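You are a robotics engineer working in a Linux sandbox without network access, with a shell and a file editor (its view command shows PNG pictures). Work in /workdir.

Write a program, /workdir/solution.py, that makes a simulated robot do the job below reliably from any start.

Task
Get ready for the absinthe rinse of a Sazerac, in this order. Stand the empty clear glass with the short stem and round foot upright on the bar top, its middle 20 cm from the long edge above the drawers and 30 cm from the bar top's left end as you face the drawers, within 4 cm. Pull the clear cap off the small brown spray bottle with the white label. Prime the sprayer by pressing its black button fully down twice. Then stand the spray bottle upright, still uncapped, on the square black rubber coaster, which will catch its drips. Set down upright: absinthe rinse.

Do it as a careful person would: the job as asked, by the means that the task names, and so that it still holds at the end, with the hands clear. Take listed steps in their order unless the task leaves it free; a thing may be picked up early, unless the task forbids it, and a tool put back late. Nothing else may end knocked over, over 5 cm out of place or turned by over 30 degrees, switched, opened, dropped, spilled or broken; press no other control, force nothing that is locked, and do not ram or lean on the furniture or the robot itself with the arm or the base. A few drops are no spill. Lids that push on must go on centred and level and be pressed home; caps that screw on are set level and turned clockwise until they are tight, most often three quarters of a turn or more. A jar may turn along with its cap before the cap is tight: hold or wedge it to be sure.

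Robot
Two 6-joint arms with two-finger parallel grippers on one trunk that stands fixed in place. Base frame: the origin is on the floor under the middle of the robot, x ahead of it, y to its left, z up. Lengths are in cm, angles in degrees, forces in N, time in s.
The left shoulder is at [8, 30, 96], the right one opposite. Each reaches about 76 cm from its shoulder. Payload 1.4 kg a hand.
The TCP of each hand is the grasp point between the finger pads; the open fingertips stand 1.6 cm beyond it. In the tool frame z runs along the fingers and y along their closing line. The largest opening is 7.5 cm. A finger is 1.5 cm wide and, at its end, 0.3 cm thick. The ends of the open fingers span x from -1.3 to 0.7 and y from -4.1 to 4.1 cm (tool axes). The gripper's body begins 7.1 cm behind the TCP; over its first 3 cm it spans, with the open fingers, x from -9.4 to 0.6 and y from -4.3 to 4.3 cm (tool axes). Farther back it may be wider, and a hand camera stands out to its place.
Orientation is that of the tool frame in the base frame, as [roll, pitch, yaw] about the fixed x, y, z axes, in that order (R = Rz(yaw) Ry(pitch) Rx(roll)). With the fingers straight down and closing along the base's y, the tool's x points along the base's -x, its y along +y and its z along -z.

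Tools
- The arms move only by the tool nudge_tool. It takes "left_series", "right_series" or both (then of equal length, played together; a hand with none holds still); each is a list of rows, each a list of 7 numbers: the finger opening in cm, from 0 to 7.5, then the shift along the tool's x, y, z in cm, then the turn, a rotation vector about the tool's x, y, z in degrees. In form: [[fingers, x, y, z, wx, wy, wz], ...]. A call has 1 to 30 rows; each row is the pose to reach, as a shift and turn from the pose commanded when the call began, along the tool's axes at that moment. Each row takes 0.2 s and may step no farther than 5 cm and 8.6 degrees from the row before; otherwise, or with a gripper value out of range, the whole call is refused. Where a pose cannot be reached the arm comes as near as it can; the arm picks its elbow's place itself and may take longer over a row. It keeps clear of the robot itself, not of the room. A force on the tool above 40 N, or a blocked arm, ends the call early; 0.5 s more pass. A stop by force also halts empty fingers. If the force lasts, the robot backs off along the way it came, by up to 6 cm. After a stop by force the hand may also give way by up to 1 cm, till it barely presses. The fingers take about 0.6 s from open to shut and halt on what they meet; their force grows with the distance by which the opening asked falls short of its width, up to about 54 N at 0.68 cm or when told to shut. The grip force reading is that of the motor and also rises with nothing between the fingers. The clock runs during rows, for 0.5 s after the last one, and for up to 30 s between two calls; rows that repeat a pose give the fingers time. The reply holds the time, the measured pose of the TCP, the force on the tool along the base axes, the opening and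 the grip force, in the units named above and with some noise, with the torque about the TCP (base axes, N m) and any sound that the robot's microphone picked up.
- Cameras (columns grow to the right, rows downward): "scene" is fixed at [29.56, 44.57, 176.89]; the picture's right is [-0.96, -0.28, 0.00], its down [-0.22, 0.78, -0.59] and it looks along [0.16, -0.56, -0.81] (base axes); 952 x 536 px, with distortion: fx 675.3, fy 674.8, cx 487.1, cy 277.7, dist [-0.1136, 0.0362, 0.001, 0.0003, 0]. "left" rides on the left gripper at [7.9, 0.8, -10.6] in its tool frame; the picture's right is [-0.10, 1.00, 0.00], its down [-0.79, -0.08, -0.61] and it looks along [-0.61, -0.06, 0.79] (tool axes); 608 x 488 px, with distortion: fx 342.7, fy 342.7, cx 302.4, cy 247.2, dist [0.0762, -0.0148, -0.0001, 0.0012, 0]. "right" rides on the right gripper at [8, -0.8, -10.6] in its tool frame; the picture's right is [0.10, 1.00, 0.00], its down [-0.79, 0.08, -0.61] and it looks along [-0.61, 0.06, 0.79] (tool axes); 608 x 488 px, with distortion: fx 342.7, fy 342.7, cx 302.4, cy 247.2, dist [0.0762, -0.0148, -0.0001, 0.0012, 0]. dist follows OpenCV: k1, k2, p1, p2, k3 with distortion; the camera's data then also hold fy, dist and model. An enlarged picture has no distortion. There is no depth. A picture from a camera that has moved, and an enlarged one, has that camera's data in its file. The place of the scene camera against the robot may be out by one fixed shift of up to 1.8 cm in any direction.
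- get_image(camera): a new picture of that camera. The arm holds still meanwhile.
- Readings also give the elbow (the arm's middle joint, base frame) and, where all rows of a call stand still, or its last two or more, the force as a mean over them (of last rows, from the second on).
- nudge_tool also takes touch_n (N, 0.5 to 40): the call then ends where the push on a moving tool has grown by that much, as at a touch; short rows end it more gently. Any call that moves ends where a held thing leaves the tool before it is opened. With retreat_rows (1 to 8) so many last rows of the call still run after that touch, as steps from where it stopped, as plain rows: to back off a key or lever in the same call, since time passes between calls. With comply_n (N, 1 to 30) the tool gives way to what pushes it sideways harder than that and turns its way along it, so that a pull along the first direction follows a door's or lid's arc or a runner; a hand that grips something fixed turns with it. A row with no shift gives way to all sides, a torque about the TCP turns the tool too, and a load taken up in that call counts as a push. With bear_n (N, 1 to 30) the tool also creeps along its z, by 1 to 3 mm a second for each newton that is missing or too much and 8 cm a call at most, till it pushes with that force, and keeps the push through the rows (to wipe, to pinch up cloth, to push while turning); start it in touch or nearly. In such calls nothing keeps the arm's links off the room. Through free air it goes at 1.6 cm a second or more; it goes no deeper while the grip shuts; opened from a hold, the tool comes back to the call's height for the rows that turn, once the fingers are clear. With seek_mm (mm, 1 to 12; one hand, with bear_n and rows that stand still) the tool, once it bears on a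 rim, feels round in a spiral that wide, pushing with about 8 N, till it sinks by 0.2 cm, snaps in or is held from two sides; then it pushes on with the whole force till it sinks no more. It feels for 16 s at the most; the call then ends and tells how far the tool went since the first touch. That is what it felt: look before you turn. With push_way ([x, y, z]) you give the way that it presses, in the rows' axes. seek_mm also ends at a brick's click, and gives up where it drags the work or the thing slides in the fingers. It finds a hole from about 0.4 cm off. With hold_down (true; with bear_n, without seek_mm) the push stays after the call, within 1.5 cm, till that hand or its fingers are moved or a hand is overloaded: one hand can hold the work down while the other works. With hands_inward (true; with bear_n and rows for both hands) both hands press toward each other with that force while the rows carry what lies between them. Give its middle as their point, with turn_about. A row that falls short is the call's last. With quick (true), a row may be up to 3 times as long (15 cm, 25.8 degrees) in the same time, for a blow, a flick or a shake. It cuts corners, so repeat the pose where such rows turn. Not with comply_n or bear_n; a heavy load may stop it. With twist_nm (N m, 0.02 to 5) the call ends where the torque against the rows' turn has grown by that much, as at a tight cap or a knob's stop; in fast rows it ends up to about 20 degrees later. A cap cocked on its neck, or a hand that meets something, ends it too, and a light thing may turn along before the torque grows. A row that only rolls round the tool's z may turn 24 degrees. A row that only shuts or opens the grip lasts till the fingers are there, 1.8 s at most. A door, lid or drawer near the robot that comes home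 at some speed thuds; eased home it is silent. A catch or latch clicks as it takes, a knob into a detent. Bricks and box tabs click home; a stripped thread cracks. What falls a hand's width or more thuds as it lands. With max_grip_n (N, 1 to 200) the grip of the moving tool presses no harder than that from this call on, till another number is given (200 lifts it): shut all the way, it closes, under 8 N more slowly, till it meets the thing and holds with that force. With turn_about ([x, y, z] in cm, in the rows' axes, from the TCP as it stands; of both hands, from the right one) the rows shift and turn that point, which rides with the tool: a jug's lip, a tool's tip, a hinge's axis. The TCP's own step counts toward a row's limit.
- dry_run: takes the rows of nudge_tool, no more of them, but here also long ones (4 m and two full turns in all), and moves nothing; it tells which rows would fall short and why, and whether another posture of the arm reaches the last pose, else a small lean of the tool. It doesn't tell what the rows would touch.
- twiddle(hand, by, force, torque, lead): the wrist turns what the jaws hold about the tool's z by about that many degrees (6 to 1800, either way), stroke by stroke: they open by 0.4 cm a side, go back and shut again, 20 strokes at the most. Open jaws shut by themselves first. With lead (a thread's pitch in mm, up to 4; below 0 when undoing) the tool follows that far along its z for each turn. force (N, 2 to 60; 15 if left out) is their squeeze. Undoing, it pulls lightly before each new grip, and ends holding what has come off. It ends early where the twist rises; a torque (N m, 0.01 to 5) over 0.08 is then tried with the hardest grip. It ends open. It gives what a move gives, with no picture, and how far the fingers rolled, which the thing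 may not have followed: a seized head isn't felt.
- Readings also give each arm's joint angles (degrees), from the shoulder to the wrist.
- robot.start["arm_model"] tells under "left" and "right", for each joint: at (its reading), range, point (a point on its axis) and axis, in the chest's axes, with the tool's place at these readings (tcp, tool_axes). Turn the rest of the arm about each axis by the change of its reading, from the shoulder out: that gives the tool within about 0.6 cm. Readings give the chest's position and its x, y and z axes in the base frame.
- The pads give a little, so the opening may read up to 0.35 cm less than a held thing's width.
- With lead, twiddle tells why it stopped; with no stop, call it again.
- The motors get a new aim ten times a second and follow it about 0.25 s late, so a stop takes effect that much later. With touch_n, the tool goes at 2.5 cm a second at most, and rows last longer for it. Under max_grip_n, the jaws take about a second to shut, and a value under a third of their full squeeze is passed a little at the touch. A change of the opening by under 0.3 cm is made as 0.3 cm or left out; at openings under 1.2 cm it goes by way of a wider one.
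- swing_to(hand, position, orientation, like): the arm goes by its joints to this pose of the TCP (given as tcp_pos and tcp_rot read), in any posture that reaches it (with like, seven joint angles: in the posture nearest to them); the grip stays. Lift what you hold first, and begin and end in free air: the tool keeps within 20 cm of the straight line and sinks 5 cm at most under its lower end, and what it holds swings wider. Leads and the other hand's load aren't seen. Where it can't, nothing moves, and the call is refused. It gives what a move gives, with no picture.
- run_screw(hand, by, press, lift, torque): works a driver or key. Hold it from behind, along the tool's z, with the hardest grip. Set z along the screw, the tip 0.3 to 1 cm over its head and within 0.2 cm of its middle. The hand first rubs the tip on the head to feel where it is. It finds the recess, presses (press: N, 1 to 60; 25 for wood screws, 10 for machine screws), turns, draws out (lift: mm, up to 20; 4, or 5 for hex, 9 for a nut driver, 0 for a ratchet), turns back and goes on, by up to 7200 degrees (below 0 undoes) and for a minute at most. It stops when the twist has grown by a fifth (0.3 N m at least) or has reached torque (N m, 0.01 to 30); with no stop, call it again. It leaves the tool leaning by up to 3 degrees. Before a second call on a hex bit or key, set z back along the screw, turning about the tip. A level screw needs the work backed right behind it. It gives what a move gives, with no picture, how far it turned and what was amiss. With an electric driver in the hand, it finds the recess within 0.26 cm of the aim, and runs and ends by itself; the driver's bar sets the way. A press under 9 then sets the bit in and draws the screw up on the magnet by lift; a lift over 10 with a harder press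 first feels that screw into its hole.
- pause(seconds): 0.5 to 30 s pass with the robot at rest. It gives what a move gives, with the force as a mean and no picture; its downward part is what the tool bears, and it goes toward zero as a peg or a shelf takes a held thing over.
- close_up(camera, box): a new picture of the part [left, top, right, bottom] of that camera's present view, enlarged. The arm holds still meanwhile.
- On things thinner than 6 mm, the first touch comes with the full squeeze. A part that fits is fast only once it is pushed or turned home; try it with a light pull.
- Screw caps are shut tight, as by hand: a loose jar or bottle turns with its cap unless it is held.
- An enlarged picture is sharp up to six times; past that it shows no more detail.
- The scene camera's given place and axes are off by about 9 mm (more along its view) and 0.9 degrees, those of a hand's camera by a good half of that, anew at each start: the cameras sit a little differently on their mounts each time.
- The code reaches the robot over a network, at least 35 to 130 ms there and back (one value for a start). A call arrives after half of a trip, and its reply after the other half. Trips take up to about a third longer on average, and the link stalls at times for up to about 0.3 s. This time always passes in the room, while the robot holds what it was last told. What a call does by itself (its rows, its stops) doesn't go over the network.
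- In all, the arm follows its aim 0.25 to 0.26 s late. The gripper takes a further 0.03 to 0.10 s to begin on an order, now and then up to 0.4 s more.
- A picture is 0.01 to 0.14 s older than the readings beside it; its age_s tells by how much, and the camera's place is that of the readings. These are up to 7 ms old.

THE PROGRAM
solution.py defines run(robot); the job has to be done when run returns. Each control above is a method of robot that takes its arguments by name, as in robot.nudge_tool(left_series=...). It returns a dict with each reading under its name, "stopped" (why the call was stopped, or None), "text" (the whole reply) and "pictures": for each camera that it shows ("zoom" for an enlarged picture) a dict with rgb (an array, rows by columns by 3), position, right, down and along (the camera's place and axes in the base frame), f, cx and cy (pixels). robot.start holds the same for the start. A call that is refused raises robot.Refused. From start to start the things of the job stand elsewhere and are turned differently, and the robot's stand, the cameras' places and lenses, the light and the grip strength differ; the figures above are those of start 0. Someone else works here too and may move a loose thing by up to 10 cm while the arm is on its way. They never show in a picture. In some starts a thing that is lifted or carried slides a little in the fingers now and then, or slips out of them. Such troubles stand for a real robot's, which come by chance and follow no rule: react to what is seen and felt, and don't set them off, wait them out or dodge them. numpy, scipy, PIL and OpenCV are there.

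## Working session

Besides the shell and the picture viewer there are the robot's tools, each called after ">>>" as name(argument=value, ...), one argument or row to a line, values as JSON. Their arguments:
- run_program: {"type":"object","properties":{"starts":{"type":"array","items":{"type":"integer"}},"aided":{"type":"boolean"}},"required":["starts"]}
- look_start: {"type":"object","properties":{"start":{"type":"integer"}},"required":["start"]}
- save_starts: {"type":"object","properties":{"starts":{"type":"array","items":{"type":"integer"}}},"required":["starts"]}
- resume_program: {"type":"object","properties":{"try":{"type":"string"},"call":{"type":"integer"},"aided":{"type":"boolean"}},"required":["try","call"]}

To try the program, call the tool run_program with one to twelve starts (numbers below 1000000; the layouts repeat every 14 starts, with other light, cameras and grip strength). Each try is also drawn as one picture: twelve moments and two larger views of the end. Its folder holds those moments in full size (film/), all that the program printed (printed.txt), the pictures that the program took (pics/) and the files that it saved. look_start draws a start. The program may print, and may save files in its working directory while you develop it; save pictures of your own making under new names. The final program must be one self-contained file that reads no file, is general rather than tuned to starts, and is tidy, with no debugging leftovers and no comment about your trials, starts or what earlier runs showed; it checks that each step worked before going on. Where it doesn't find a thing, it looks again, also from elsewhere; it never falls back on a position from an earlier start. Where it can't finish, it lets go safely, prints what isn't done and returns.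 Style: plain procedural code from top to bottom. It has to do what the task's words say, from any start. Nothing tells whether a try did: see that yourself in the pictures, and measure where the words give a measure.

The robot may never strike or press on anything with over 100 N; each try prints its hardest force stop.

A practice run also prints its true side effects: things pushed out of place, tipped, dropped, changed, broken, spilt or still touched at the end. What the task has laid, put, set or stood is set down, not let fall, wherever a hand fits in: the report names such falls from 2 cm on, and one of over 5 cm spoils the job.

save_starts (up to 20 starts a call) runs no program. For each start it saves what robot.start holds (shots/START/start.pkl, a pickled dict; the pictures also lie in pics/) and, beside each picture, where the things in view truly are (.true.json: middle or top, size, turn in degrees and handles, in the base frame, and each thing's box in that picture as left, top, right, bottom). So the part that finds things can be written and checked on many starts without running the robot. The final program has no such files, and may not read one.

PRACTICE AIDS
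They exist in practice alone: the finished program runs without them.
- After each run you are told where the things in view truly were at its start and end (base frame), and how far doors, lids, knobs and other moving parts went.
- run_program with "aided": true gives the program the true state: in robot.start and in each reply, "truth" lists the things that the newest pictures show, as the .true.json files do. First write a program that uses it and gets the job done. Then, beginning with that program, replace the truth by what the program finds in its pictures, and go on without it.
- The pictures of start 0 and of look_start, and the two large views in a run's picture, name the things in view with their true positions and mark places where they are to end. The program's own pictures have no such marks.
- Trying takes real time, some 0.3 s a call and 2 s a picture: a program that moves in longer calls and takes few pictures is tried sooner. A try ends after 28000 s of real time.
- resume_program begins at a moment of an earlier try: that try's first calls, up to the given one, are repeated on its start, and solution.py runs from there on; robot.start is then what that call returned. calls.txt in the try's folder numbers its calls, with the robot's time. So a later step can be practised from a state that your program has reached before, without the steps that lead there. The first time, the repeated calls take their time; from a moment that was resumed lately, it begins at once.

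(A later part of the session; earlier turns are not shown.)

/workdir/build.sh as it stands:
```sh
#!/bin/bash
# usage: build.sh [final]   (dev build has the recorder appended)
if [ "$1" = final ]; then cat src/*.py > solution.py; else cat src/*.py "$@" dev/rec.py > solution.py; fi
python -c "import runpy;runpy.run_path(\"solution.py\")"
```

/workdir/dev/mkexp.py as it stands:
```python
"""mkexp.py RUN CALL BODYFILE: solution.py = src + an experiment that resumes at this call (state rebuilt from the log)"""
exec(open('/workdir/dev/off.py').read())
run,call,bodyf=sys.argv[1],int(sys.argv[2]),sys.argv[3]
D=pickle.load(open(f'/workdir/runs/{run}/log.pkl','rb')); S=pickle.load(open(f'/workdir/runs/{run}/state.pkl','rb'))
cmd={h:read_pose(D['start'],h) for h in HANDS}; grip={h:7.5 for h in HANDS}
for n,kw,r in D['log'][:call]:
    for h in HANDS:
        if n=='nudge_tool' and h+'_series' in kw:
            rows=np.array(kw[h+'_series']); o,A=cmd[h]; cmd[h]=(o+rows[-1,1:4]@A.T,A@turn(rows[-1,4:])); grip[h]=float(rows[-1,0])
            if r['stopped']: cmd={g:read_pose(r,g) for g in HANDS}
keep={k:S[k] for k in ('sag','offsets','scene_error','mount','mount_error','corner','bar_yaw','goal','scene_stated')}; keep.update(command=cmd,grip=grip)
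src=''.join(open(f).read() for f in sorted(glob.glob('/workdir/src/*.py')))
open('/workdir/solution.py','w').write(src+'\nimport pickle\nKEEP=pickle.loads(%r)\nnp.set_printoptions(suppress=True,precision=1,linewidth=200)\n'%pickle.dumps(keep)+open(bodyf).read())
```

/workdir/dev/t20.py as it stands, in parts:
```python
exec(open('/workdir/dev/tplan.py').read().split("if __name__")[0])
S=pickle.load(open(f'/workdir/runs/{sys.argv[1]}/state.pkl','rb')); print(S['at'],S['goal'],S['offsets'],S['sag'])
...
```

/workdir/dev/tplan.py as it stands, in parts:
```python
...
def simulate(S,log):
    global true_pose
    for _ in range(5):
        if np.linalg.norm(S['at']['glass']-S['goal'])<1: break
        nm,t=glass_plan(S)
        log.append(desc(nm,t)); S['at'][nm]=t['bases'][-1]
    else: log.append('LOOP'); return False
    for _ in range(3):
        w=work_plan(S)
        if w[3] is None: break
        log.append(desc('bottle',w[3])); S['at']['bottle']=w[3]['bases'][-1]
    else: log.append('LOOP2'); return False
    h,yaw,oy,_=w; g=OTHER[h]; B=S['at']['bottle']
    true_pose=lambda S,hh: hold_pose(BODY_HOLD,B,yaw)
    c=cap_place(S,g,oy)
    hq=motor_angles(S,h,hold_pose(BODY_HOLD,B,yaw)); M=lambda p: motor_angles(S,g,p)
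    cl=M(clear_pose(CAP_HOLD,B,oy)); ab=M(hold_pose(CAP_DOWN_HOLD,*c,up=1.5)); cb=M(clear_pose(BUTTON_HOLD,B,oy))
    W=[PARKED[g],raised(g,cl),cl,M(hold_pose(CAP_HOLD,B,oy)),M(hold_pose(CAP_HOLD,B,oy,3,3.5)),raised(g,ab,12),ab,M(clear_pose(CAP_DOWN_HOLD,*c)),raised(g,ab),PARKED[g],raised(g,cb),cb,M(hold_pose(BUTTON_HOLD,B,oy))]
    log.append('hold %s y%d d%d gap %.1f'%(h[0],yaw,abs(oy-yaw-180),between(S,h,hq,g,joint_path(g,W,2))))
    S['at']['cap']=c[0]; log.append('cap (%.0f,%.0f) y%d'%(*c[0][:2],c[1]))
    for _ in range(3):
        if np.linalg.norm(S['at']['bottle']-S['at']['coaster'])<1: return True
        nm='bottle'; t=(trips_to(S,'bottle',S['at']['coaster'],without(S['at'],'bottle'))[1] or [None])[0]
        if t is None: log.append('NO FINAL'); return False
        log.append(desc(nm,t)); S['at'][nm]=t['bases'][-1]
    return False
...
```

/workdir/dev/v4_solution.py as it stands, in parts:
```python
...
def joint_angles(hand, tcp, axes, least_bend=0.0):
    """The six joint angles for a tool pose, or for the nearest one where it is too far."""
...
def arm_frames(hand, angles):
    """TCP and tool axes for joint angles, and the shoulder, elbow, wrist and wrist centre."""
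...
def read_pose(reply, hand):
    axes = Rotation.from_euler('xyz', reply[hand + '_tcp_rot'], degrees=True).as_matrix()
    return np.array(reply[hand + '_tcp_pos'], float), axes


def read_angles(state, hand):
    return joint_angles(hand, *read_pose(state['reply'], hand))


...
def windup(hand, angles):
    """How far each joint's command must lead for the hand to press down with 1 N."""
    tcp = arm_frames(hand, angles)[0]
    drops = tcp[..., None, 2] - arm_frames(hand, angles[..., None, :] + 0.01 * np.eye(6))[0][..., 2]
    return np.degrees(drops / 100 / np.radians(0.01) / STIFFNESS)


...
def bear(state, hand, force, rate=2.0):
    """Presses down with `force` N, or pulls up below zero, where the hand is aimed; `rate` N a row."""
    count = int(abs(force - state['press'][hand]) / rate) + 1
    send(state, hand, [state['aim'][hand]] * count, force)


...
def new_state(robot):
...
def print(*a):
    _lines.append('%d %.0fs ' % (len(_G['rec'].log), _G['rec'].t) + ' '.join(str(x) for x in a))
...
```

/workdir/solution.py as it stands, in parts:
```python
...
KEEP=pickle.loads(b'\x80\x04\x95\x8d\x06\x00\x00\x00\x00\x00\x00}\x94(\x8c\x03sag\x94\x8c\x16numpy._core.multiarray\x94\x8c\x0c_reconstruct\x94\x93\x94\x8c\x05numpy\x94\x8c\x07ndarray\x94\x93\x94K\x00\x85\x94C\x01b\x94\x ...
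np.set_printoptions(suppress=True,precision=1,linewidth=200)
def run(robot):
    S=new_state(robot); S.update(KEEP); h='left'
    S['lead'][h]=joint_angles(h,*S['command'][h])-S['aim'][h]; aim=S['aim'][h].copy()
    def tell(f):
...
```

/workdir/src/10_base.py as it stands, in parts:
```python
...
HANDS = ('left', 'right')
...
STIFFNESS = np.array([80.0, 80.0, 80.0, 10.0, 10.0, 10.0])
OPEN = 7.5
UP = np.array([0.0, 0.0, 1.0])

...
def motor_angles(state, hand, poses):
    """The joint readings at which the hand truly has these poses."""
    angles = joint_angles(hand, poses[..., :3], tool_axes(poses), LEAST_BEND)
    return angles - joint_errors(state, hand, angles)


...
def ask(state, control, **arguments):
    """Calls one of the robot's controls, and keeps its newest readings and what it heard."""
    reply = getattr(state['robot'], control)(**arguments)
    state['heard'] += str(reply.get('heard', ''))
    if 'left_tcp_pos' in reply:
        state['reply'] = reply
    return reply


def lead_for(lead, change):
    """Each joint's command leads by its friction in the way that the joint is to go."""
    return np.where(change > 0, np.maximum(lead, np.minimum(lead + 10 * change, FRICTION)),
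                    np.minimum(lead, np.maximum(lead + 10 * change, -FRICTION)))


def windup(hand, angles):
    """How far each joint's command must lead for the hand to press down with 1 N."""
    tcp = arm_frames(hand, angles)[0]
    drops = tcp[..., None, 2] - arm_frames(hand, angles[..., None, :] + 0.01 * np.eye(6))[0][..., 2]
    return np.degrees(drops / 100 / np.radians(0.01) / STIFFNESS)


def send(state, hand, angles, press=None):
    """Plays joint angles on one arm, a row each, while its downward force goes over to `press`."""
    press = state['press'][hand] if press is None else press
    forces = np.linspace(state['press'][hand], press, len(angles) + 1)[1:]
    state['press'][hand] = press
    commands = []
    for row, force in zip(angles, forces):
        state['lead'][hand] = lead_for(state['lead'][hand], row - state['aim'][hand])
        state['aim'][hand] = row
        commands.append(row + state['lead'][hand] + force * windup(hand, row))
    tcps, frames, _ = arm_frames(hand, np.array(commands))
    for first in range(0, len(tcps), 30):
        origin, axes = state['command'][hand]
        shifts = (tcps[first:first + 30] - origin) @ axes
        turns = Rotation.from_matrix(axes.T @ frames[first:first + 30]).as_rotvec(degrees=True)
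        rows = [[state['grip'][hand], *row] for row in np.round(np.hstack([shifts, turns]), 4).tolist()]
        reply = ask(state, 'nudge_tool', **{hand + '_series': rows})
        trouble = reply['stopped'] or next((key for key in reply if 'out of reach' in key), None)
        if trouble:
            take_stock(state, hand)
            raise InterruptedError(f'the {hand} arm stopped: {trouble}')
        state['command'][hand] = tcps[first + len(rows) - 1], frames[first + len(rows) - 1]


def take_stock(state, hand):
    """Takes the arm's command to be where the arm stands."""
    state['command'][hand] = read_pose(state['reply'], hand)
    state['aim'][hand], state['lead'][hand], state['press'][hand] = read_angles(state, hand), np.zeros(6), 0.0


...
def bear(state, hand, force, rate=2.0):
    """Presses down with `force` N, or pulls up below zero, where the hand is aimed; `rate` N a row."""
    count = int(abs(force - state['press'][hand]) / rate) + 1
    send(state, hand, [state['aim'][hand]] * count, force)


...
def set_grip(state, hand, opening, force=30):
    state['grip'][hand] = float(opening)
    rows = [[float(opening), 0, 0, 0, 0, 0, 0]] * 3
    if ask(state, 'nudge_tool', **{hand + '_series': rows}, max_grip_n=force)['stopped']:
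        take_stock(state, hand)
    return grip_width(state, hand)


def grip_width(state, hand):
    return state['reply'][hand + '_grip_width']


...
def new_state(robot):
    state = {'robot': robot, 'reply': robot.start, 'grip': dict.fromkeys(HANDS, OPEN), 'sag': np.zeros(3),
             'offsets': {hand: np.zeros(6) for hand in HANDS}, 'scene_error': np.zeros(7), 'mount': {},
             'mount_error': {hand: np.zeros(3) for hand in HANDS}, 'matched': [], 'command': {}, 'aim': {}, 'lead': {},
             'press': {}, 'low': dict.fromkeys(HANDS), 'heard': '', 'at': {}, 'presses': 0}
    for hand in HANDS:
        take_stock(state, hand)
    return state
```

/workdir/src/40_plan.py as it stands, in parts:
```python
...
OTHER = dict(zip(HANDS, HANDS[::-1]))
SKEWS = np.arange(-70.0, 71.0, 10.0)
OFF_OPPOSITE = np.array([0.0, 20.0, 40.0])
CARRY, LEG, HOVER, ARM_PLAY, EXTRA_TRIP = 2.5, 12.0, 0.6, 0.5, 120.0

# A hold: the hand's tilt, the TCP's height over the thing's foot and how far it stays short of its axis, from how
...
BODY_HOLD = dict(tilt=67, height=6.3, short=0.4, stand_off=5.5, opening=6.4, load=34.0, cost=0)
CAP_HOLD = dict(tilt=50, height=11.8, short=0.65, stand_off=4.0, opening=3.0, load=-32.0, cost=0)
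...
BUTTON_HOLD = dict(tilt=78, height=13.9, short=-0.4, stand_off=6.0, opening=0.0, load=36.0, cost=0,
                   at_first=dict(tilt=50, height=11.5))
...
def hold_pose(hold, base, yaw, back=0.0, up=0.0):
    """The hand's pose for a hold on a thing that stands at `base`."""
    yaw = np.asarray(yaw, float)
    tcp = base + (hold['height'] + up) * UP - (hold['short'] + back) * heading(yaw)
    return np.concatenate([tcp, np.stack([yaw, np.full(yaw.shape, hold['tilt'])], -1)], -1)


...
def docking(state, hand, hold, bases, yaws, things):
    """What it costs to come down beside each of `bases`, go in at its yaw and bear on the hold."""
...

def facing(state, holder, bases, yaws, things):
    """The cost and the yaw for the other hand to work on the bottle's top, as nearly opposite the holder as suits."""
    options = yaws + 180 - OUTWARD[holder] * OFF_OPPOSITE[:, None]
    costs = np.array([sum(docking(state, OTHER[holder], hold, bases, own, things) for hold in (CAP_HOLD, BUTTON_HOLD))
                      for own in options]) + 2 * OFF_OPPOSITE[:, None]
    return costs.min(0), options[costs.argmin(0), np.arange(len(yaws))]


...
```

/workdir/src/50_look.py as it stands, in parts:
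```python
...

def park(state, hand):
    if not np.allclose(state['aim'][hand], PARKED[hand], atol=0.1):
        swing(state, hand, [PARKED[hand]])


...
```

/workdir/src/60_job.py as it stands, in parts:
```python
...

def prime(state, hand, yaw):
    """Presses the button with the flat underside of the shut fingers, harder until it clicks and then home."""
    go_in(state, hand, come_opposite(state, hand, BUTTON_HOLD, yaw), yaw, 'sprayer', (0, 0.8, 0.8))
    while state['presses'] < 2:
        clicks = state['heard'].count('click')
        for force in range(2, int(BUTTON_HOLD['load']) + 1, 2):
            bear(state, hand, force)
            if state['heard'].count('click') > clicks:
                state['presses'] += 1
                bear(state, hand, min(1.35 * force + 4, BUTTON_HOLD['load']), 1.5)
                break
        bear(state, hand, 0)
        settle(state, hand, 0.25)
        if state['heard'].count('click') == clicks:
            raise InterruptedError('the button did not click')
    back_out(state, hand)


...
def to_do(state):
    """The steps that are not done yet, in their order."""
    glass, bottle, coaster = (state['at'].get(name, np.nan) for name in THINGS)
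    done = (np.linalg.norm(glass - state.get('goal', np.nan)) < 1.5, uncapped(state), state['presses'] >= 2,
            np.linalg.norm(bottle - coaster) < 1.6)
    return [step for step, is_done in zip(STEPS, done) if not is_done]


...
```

```bash
cd /workdir; python - <<'E'
import cv2,glob,numpy as np
fs=[f for f in sorted(glob.glob('runs/017_start77/pics/*left.png'))]; print(fs)
ims=[cv2.resize((255*(cv2.imread(f)[::-1,::-1][250:430,240:380]/255.)**.55).astype(np.uint8),None,fx=1.3*1.0,fy=1.3,interpolation=cv2.INTER_CUBIC) for f in fs[-7:]]
cv2.imwrite('pics/a.png',cv2.resize(np.hstack(ims),None,fx=1.2,fy=1.2))
E
```

```text
['runs/017_start77/pics/161_left.png', 'runs/017_start77/pics/164_left.png', 'runs/017_start77/pics/167_left.png', 'runs/017_start77/pics/170_left.png', 'runs/017_start77/pics/172_left.png', 'runs/017_start77/pics/174_left.png', 'runs/017_start77/pics/177_left.png']
```

View /workdir/pics/a.png

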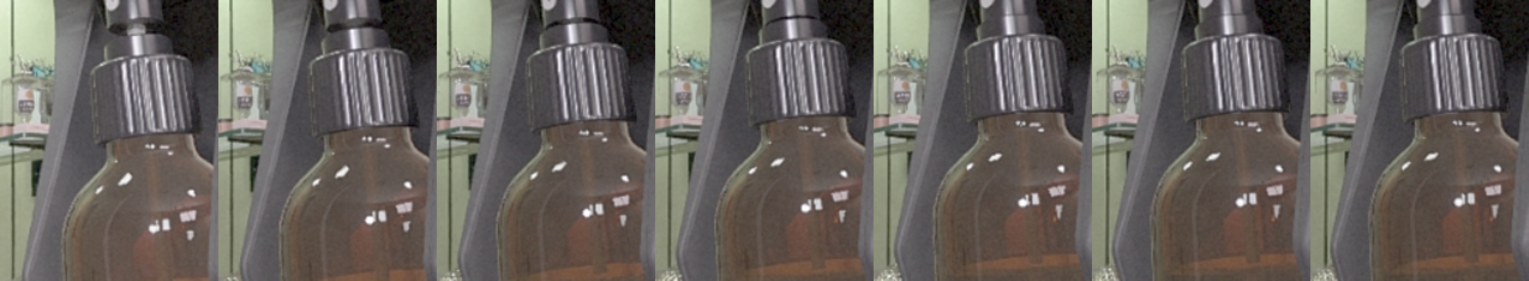

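```bash
cd /workdir; grep -E "bear 6.0 l|bear 6.0 r" runs/015_start62/log.txt | head -2 | cut -c1-120; cat > dev/e2.py <<'E'
def run(robot):
    S=new_state(robot); S.update(KEEP); h='left'; aim=S['aim'][h].copy(); S['press'][h]=6
    S['lead'][h]=joint_angles(h,*S['command'][h])-aim-6*windup(h,aim)
    for f in (12,18,21,22,23,24,25,26,27,28,29,30,31):
        T,F=arm_frames(h,aim+S['lead'][h]+f*windup(h,aim))[:2]
        try: bear(S,h,f,1.5)
        except InterruptedError as e: print(f,e); break
        r=S['reply']; p,R=read_pose(r,h)
        print(f,'gap %.1f %.1f'%(np.linalg.norm(T-p),np.degrees(Rotation.from_matrix(R.T@F).magnitude())),joint_angles(h,T,F)-read_angles(S,h),r['left_contact_force'])
E
c=$(grep -E "bear 6.0 l" runs/015_start62/log.txt | head -1 | cut -d' ' -f1); echo $c; python dev/mkexp.py 015_start62 $c dev/e2.py
```

```text
167 236s   bear 6.0 l err [-0.05  0.24 -0.93] at [ 50.9 -22.   98.6 -68.8  65.7] F [2.8, -1.4, 7.4] w 3.74
222 321s   bear 6.0 r err [-0.14 -0.34 -1.55] at [ 51.1 -21.8 105.3  69.3  76. ] F [0.1, -0.6, 3.2] w 0.0
167
```

>>> resume_program(
  try="015_start62",
  call=167,
)

```text
start 62: the program ran to its end; ended at 243 s after 5 calls; force stops 0; side effects: atomiser is still touched; picture: runs/018_start62/film.png
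truly, at the start (base frame, cm): footed glass middle [73.6, -5.5, 98.8], turned -172.0 degrees; bar top top [84.8, -15.0, 93.0], turned -90.0 degrees; absinthe atomiser middle [57.9, 4.2, 98.2], turned -127.0 degrees; atomiser button middle [57.9, 4.2, 104.3], slid to -0.0 (shut 0.0, open 0.4); rubber coaster middle [57.8, -8.5, 93.2], turned 118.0 degrees; atomiser cap middle [57.9, 4.2, 104.1], turned -127.0 degrees; top left bar cupboard drawer middle [72.1, 15.0, 77.7], slid to 0.0 (shut 0.0, open 45.5); second left bar cupboard drawer middle [72.1, 15.0, 63.4], slid to 0.0 (shut 0.0, open 45.5)
truly, at the end (base frame, cm): footed glass middle [66.7, 16.4, 98.8], turned -139.0 degrees; bar top top [84.8, -15.0, 93.0], turned -90.0 degrees; absinthe atomiser middle [52.2, -19.9, 98.5], turned -147.0 degrees; atomiser button middle [52.1, -19.8, 104.5], slid to -0.0 (shut 0.0, open 0.4); rubber coaster middle [57.8, -8.5, 93.2], turned 118.0 degrees; atomiser cap middle [52.1, -19.8, 104.4], turned -147.0 degrees; right bar cupboard drawer middle [72.1, -45.0, 77.7], slid to 0.0 (shut 0.0, open 45.5)
truly, parts that move: atomiser button slides from 0 (shut) to 4 (open) mm: -0 at the start, -0 to -0 on the way, -0 at the end; top left bar cupboard drawer slides from 0 (shut) to 455 (open) mm: 0 at the start, 0 to 0 on the way, 0 at the end; second left bar cupboard drawer slides from 0 (shut) to 455 (open) mm: 0 at the start, 0 to 0 on the way, 0 at the end; right bar cupboard drawer slides from 0 (shut) to 455 (open) mm: 0 at the start, 0 to 0 on the way, 0 at the end
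12 gap 12.7 20.3 [-0.1  5.4  4.6 10.2  1.5 -0.2] [-0.7, -0.4, 11.3]
18 gap 18.2 30.8 [-0.1  9.   3.9 17.8  2.3 -0.3] [1.7, -1.5, 18.9]
21 gap 21.0 35.5 [-0.1  9.7  6.2 19.4  2.7 -0.4] [-3.2, 3.8, 19.6]
22 gap 21.9 37.3 [-0.2 10.2  6.3 20.6  2.9 -0.4] [-0.1, 1.8, 21.5]
23 the left arm stopped: stopped in row 1 (left hand): the arm was blocked; the commanded pose is now the measured one
```

```bash
cd /workdir; python - <<'E'
def sub(f,a,b):
    s=open(f).read(); assert s.count(a)==1,(f,a,s.count(a)); open(f,'w').write(s.replace(a,b))
f='src/10_base.py'
sub(f,"OPEN = 7.5\n","MOST_TWIST, MOST_LEAD = 35.0, 20.5\nOPEN = 7.5\n")
sub(f,'''    state['heard'] += str(reply.get('heard', ''))
    if 'left_tcp_pos' in reply:
        state['reply'] = reply
    return reply
''','''    state['heard'] += str(reply.get('heard', ''))
    if 'left_tcp_pos' in reply:
        state['reply'] = reply
    if reply.get('stopped'):
        for hand in HANDS:
            take_stock(state, hand)
        raise InterruptedError(f"the robot {reply['stopped']}")
    return reply


def take_stock(state, hand):
    """Takes the arm's command to be where the arm stands, as it about is at the start and after a stop."""
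    state['command'][hand] = read_pose(state['reply'], hand)
    state['aim'][hand], state['lead'][hand], state['press'][hand] = read_angles(state, hand), np.zeros(6), 0.0
    state['unsure'].add(hand)


def make_sure(state, hand):
    """Rows count from the last command; where that is not known exactly, gives it outright. For free air only."""
    if hand in state['unsure']:
        tcp, axes = state['command'][hand]
        with contextlib.suppress(state['robot'].Refused):
            ask(state, 'swing_to', hand=hand, position=tcp.tolist(), like=list(state['reply'][hand + '_joint angles']),
                orientation=Rotation.from_matrix(axes).as_euler('xyz', degrees=True).tolist())
            state['unsure'].discard(hand)
''')
sub(f,'''def send(state, hand, angles, press=None):''','''def strength(hand, angles):
    """The most that the hand can press or pull with before its command leads so far that the arm counts as blocked."""
    tcp, axes, _ = arm_frames(hand, angles)
    led_tcp, led_axes, _ = arm_frames(hand, angles + windup(hand, angles))
    twist = np.degrees(np.linalg.norm(led_axes - axes, axis=(-2, -1)) / np.sqrt(2))
    return np.minimum(MOST_TWIST / twist, MOST_LEAD / np.linalg.norm(led_tcp - tcp, axis=-1))


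def send(state, hand, angles, press=None):''')
sub(f,'''        reply = ask(state, 'nudge_tool', **{hand + '_series': rows})
        trouble = reply['stopped'] or next((key for key in reply if 'out of reach' in key), None)
        if trouble:
            take_stock(state, hand)
            raise InterruptedError(f'the {hand} arm stopped: {trouble}')
        state['command'][hand] = tcps[first + len(rows) - 1], frames[first + len(rows) - 1]


def take_stock(state, hand):
    """Takes the arm's command to be where the arm stands."""
    state['command'][hand] = read_pose(state['reply'], hand)
    state['aim'][hand], state['lead'][hand], state['press'][hand] = read_angles(state, hand), np.zeros(6), 0.0
''','''        reply = ask(state, 'nudge_tool', **{hand + '_series': rows})
        state['command'][hand] = tcps[first + len(rows) - 1], frames[first + len(rows) - 1]
        if any('out of reach' in key for key in reply):
            state['unsure'].add(hand)
            raise InterruptedError(f'the {hand} hand did not reach its aim')
''')
sub(f,'''    count = int(abs(force - state['press'][hand]) / rate) + 1
''','''    force = np.copysign(min(abs(force), strength(hand, state['aim'][hand])), force)
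    count = int(abs(force - state['press'][hand]) / rate) + 1
''')
sub(f,'''    rows = [[float(opening), 0, 0, 0, 0, 0, 0]] * 3
    if ask(state, 'nudge_tool', **{hand + '_series': rows}, max_grip_n=force)['stopped']:
        take_stock(state, hand)
    return grip_width(state, hand)
''','''    ask(state, 'nudge_tool', **{hand + '_series': [[float(opening), 0, 0, 0, 0, 0, 0]] * 3}, max_grip_n=force)
''')
sub(f,"""'heard': '', 'at': {}, 'presses': 0}""","""'unsure': set(), 'heard': '', 'at': {}}""")
sub('src/50_look.py','''def park(state, hand):
''','''def park(state, hand):
    make_sure(state, hand)
''')
f='src/40_plan.py'
sub(f,"OFF_OPPOSITE = np.array([0.0, 20.0, 40.0])\n","OFF_OPPOSITE = np.array([0.0, 20.0, 40.0])\nWANTED_STRENGTH = 27.0\n")
sub(f,'''def facing(state, holder, bases, yaws, things):''','''def weakness(state, hand, hold, bases, yaws):
    """What it costs that the arm cannot press or pull as hard in a hold as a stiff cap or button may need."""
    held = motor_angles(state, hand, hold_pose(hold, bases, yaws))
    return 12 * np.maximum(WANTED_STRENGTH - strength(hand, held), 0) ** 2


def facing(state, holder, bases, yaws, things):''')
sub(f,'''    costs = np.array([sum(docking(state, OTHER[holder], hold, bases, own, things) for hold in (CAP_HOLD, BUTTON_HOLD))
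                      for own in options]) + 2 * OFF_OPPOSITE[:, None]
''','''    costs = 2 * OFF_OPPOSITE[:, None] + weakness(state, holder, BODY_HOLD, bases, yaws)
    for hold in (CAP_HOLD, BUTTON_HOLD):
        costs += [docking(state, OTHER[holder], hold, bases, own, things)
                  + weakness(state, OTHER[holder], hold, bases, own) for own in options]
''')
f='src/60_job.py'
sub(f,'''    while state['presses'] < 2:
        clicks = state['heard'].count('click')
        for force in range(2, int(BUTTON_HOLD['load']) + 1, 2):
            bear(state, hand, force)
            if state['heard'].count('click') > clicks:
                state['presses'] += 1
''','''    for done in range(presses(state), 2):
        for force in range(2, int(BUTTON_HOLD['load']) + 1, 2):
            bear(state, hand, force)
            if presses(state) > done:
''')
sub(f,"if state['heard'].count('click') == clicks:","if presses(state) == done:")
sub(f,"state['presses'] >= 2","presses(state) >= 2")
sub(f,'''def prime(state, hand, yaw):''','''def presses(state):
    """How often the button was heard to go down."""
    return state['heard'].count('click')


def prime(state, hand, yaw):''')
sub('dev/tplan.py',"""    S['at']['cap']=c[0];""","""    log.append('N %.0f %.0f %.0f'%(strength(h,hq),strength(g,M(hold_pose(CAP_HOLD,B,oy))),strength(g,M(hold_pose(BUTTON_HOLD,B,oy)))))
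    S['at']['cap']=c[0];""")
E
./build.sh; export OMP_NUM_THREADS=1; (python dev/tplan.py 0 1 2 3 4 5 6 6:2 6:4 6:6 > /tmp/a1.txt &  python dev/tplan.py 7 8 9 10 11 12 13 7:2 11:2 12:2 > /tmp/a2.txt; wait); cut -c1-260 /tmp/a1.txt /tmp/a2.txt
```

```text
0 True 13s g r t65 (67,-8)y19->(68,3)y27 | g l t65 (68,3)y-53->(57,22)y-9 | hold r y101 d0 gap 0.3 | N 29 31 26 | cap (45,20) y14 | b l t67 (48,7)y-9->(44,-10)y-46 
1 True 9s g l t65 (62,0)y-8->(57,26)y-63 | b r t67 (54,18)y65->(44,14)y49 | hold r y109 d0 gap 0.3 | N 28 32 27 | cap (47,32) y-26 | b r t67 (44,14)y49->(45,0)y37 
2 True 11s g l t75 (74,5)y-10->(52,32)y41 | b l t67 (62,22)y51->(43,15)y27 | hold r y110 d0 gap 0.3 | N 28 32 27 | cap (40,28) y35 | b r t67 (43,15)y50->(51,4)y36 
3 True 12s b r t67 (53,-11)y22->(42,6)y44 | g r t65 (58,-43)y-14->(57,-4)y27 | hold r y94 d0 gap 0.3 | N 26 33 27 | cap (55,16) y-15 | b r t67 (42,6)y44->(56,-30)y0 
4 True 10s g r t65 (51,-26)y-24->(52,12)y42 | b r t67 (67,-13)y15->(39,7)y48 | hold r y98 d0 gap 0.3 | N 27 32 27 | cap (50,26) y-5 | b l t67 (39,7)y14->(39,-12)y-51 
5 True 15s b l t67 (61,17)y-13->(39,-17)y-55 | g r t65 (67,-3)y3->(52,22)y48 | hold l y-115 d0 gap 0.3 | N 28 33 28 | cap (50,-32) y-3 | b l t67 (39,-17)y-55->(42,-5)y-44 
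6 True 12s b r t67 (58,4)y33->(58,-24)y6 | g r t70 (74,-6)y19->(68,6)y30 | g l t65 (68,6)y-21->(67,16)y-12 | b r t67 (58,-24)y6->(52,6)y37 | hold r y97 d0 gap 0.3 | N 28 32 26 | cap (55,20) y-11 | b r t67 (52,6)y37->(58,-8)y22 
6:2 True 12s b r t67 (58,2)y31->(57,-26)y4 | g r t70 (73,-8)y18->(68,3)y28 | g l t65 (68,3)y-23->(67,14)y-14 | b r t67 (57,-26)y4->(52,4)y36 | hold r y86 d19 gap 0.0 | N 25 33 25 | cap (55,19) y-12 | b r t67 (52,4)y36->(57,-10)y20 
6:4 True 11s b r t67 (59,8)y35->(60,-21)y9 | g r t80 (75,-1)y22->(68,9)y32 | g l t65 (68,9)y-18->(67,20)y-9 | b r t67 (60,-21)y9->(52,11)y41 | hold r y81 d20 gap 0.0 | N 23 30 25 | cap (56,28) y-12 | b r t67 (52,11)y41->(59,-5)y25 
6:6 True 20s b l t67 (57,4)y-26->(51,-21)y-48 | g l t65 (73,-6)y-28->(66,16)y-12 | b l t67 (51,-21)y-48->(51,5)y-28 | hold r y98 d0 gap 0.3 | N 27 33 27 | cap (54,20) y-11 | b r t67 (51,5)y38->(57,-9)y22 
7 True 9s g r t65 (66,-11)y27->(57,16)y22 | b l t67 (53,-1)y-33->(44,-2)y-40 | hold l y-90 d0 gap 0.3 | N 27 33 27 | cap (65,-12) y17 | b l t67 (44,-2)y-40->(50,-16)y-46 
8 True 10s g l t65 (64,4)y5->(52,32)y31 | b l t67 (68,14)y-13->(43,-13)y-49 | hold l y-109 d0 gap 0.3 | N 28 32 27 | cap (52,-26) y4 | b l t67 (43,-13)y-49->(45,2)y-35 
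9 True 10s g l t65 (59,15)y-16->(52,42)y-5 | b l t67 (62,34)y63->(43,15)y27 | hold r y110 d0 gap 0.3 | N 28 32 27 | cap (52,28) y-3 | b r t67 (43,15)y50->(46,1)y38 
10 True 12s b l t67 (58,-4)y-3->(42,-16)y-52 | g r t65 (69,-3)y3->(57,16)y42 | hold l y-112 d0 gap 0.3 | N 28 33 28 | cap (53,-32) y-1 | b l t67 (42,-16)y-52->(49,-7)y-40 
11 True 12s b r t67 (59,-1)y29->(42,12)y49 | g r t65 (76,-24)y4->(57,6)y45 | hold r y99 d0 gap 0.3 | N 25 35 29 | cap (53,24) y-6 | b r t67 (42,12)y49->(65,-15)y13 
12 True 13s b r t67 (53,-2)y30->(42,12)y49 | g r t65 (72,-14)y13->(57,6)y45 | hold r y99 d0 gap 0.3 | N 25 35 29 | cap (53,24) y-6 | b r t67 (42,12)y49->(54,-11)y21 
13 True 10s g l t70 (68,-4)y-28->(52,32)y31 | b l t67 (63,21)y40->(43,15)y27 | hold r y110 d0 gap 0.3 | N 28 32 27 | cap (40,28) y35 | b r t67 (43,15)y50->(46,3)y39 
7:2 True 8s g r t65 (66,-13)y25->(57,15)y21 | b r t67 (53,-3)y30->(46,0)y37 | hold r y97 d0 gap 0.3 | N 29 34 27 | cap (45,15) y-1 | b l t67 (46,0)y-37->(49,-18)y-47 
11:2 True 13s b l t67 (58,-3)y-31->(41,-20)y-54 | g r t65 (75,-26)y2->(57,5)y34 | hold l y-104 d0 gap 0.3 | N 27 38 32 | cap (50,-35) y-6 | b r t67 (41,-20)y-33->(64,-17)y12 
12:2 True 12s b r t67 (53,-4)y29->(42,10)y48 | g r t65 (71,-16)y11->(57,5)y44 | hold r y98 d0 gap 0.3 | N 25 40 32 | cap (53,23) y-8 | b r t67 (42,10)y48->(53,-13)y19 
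```

```bash
cd /workdir && ls && wc -l src/*.py solution.py
```

```text
build.sh
cache
dev
pics
runs
shots
solution.py
src
start0
   275 src/10_base.py
    23 src/15_body.py
   236 src/20_camera.py
   148 src/30_find.py
   244 src/40_plan.py
   117 src/50_look.py
   284 src/60_job.py
  1399 solution.py
  2726 total
```

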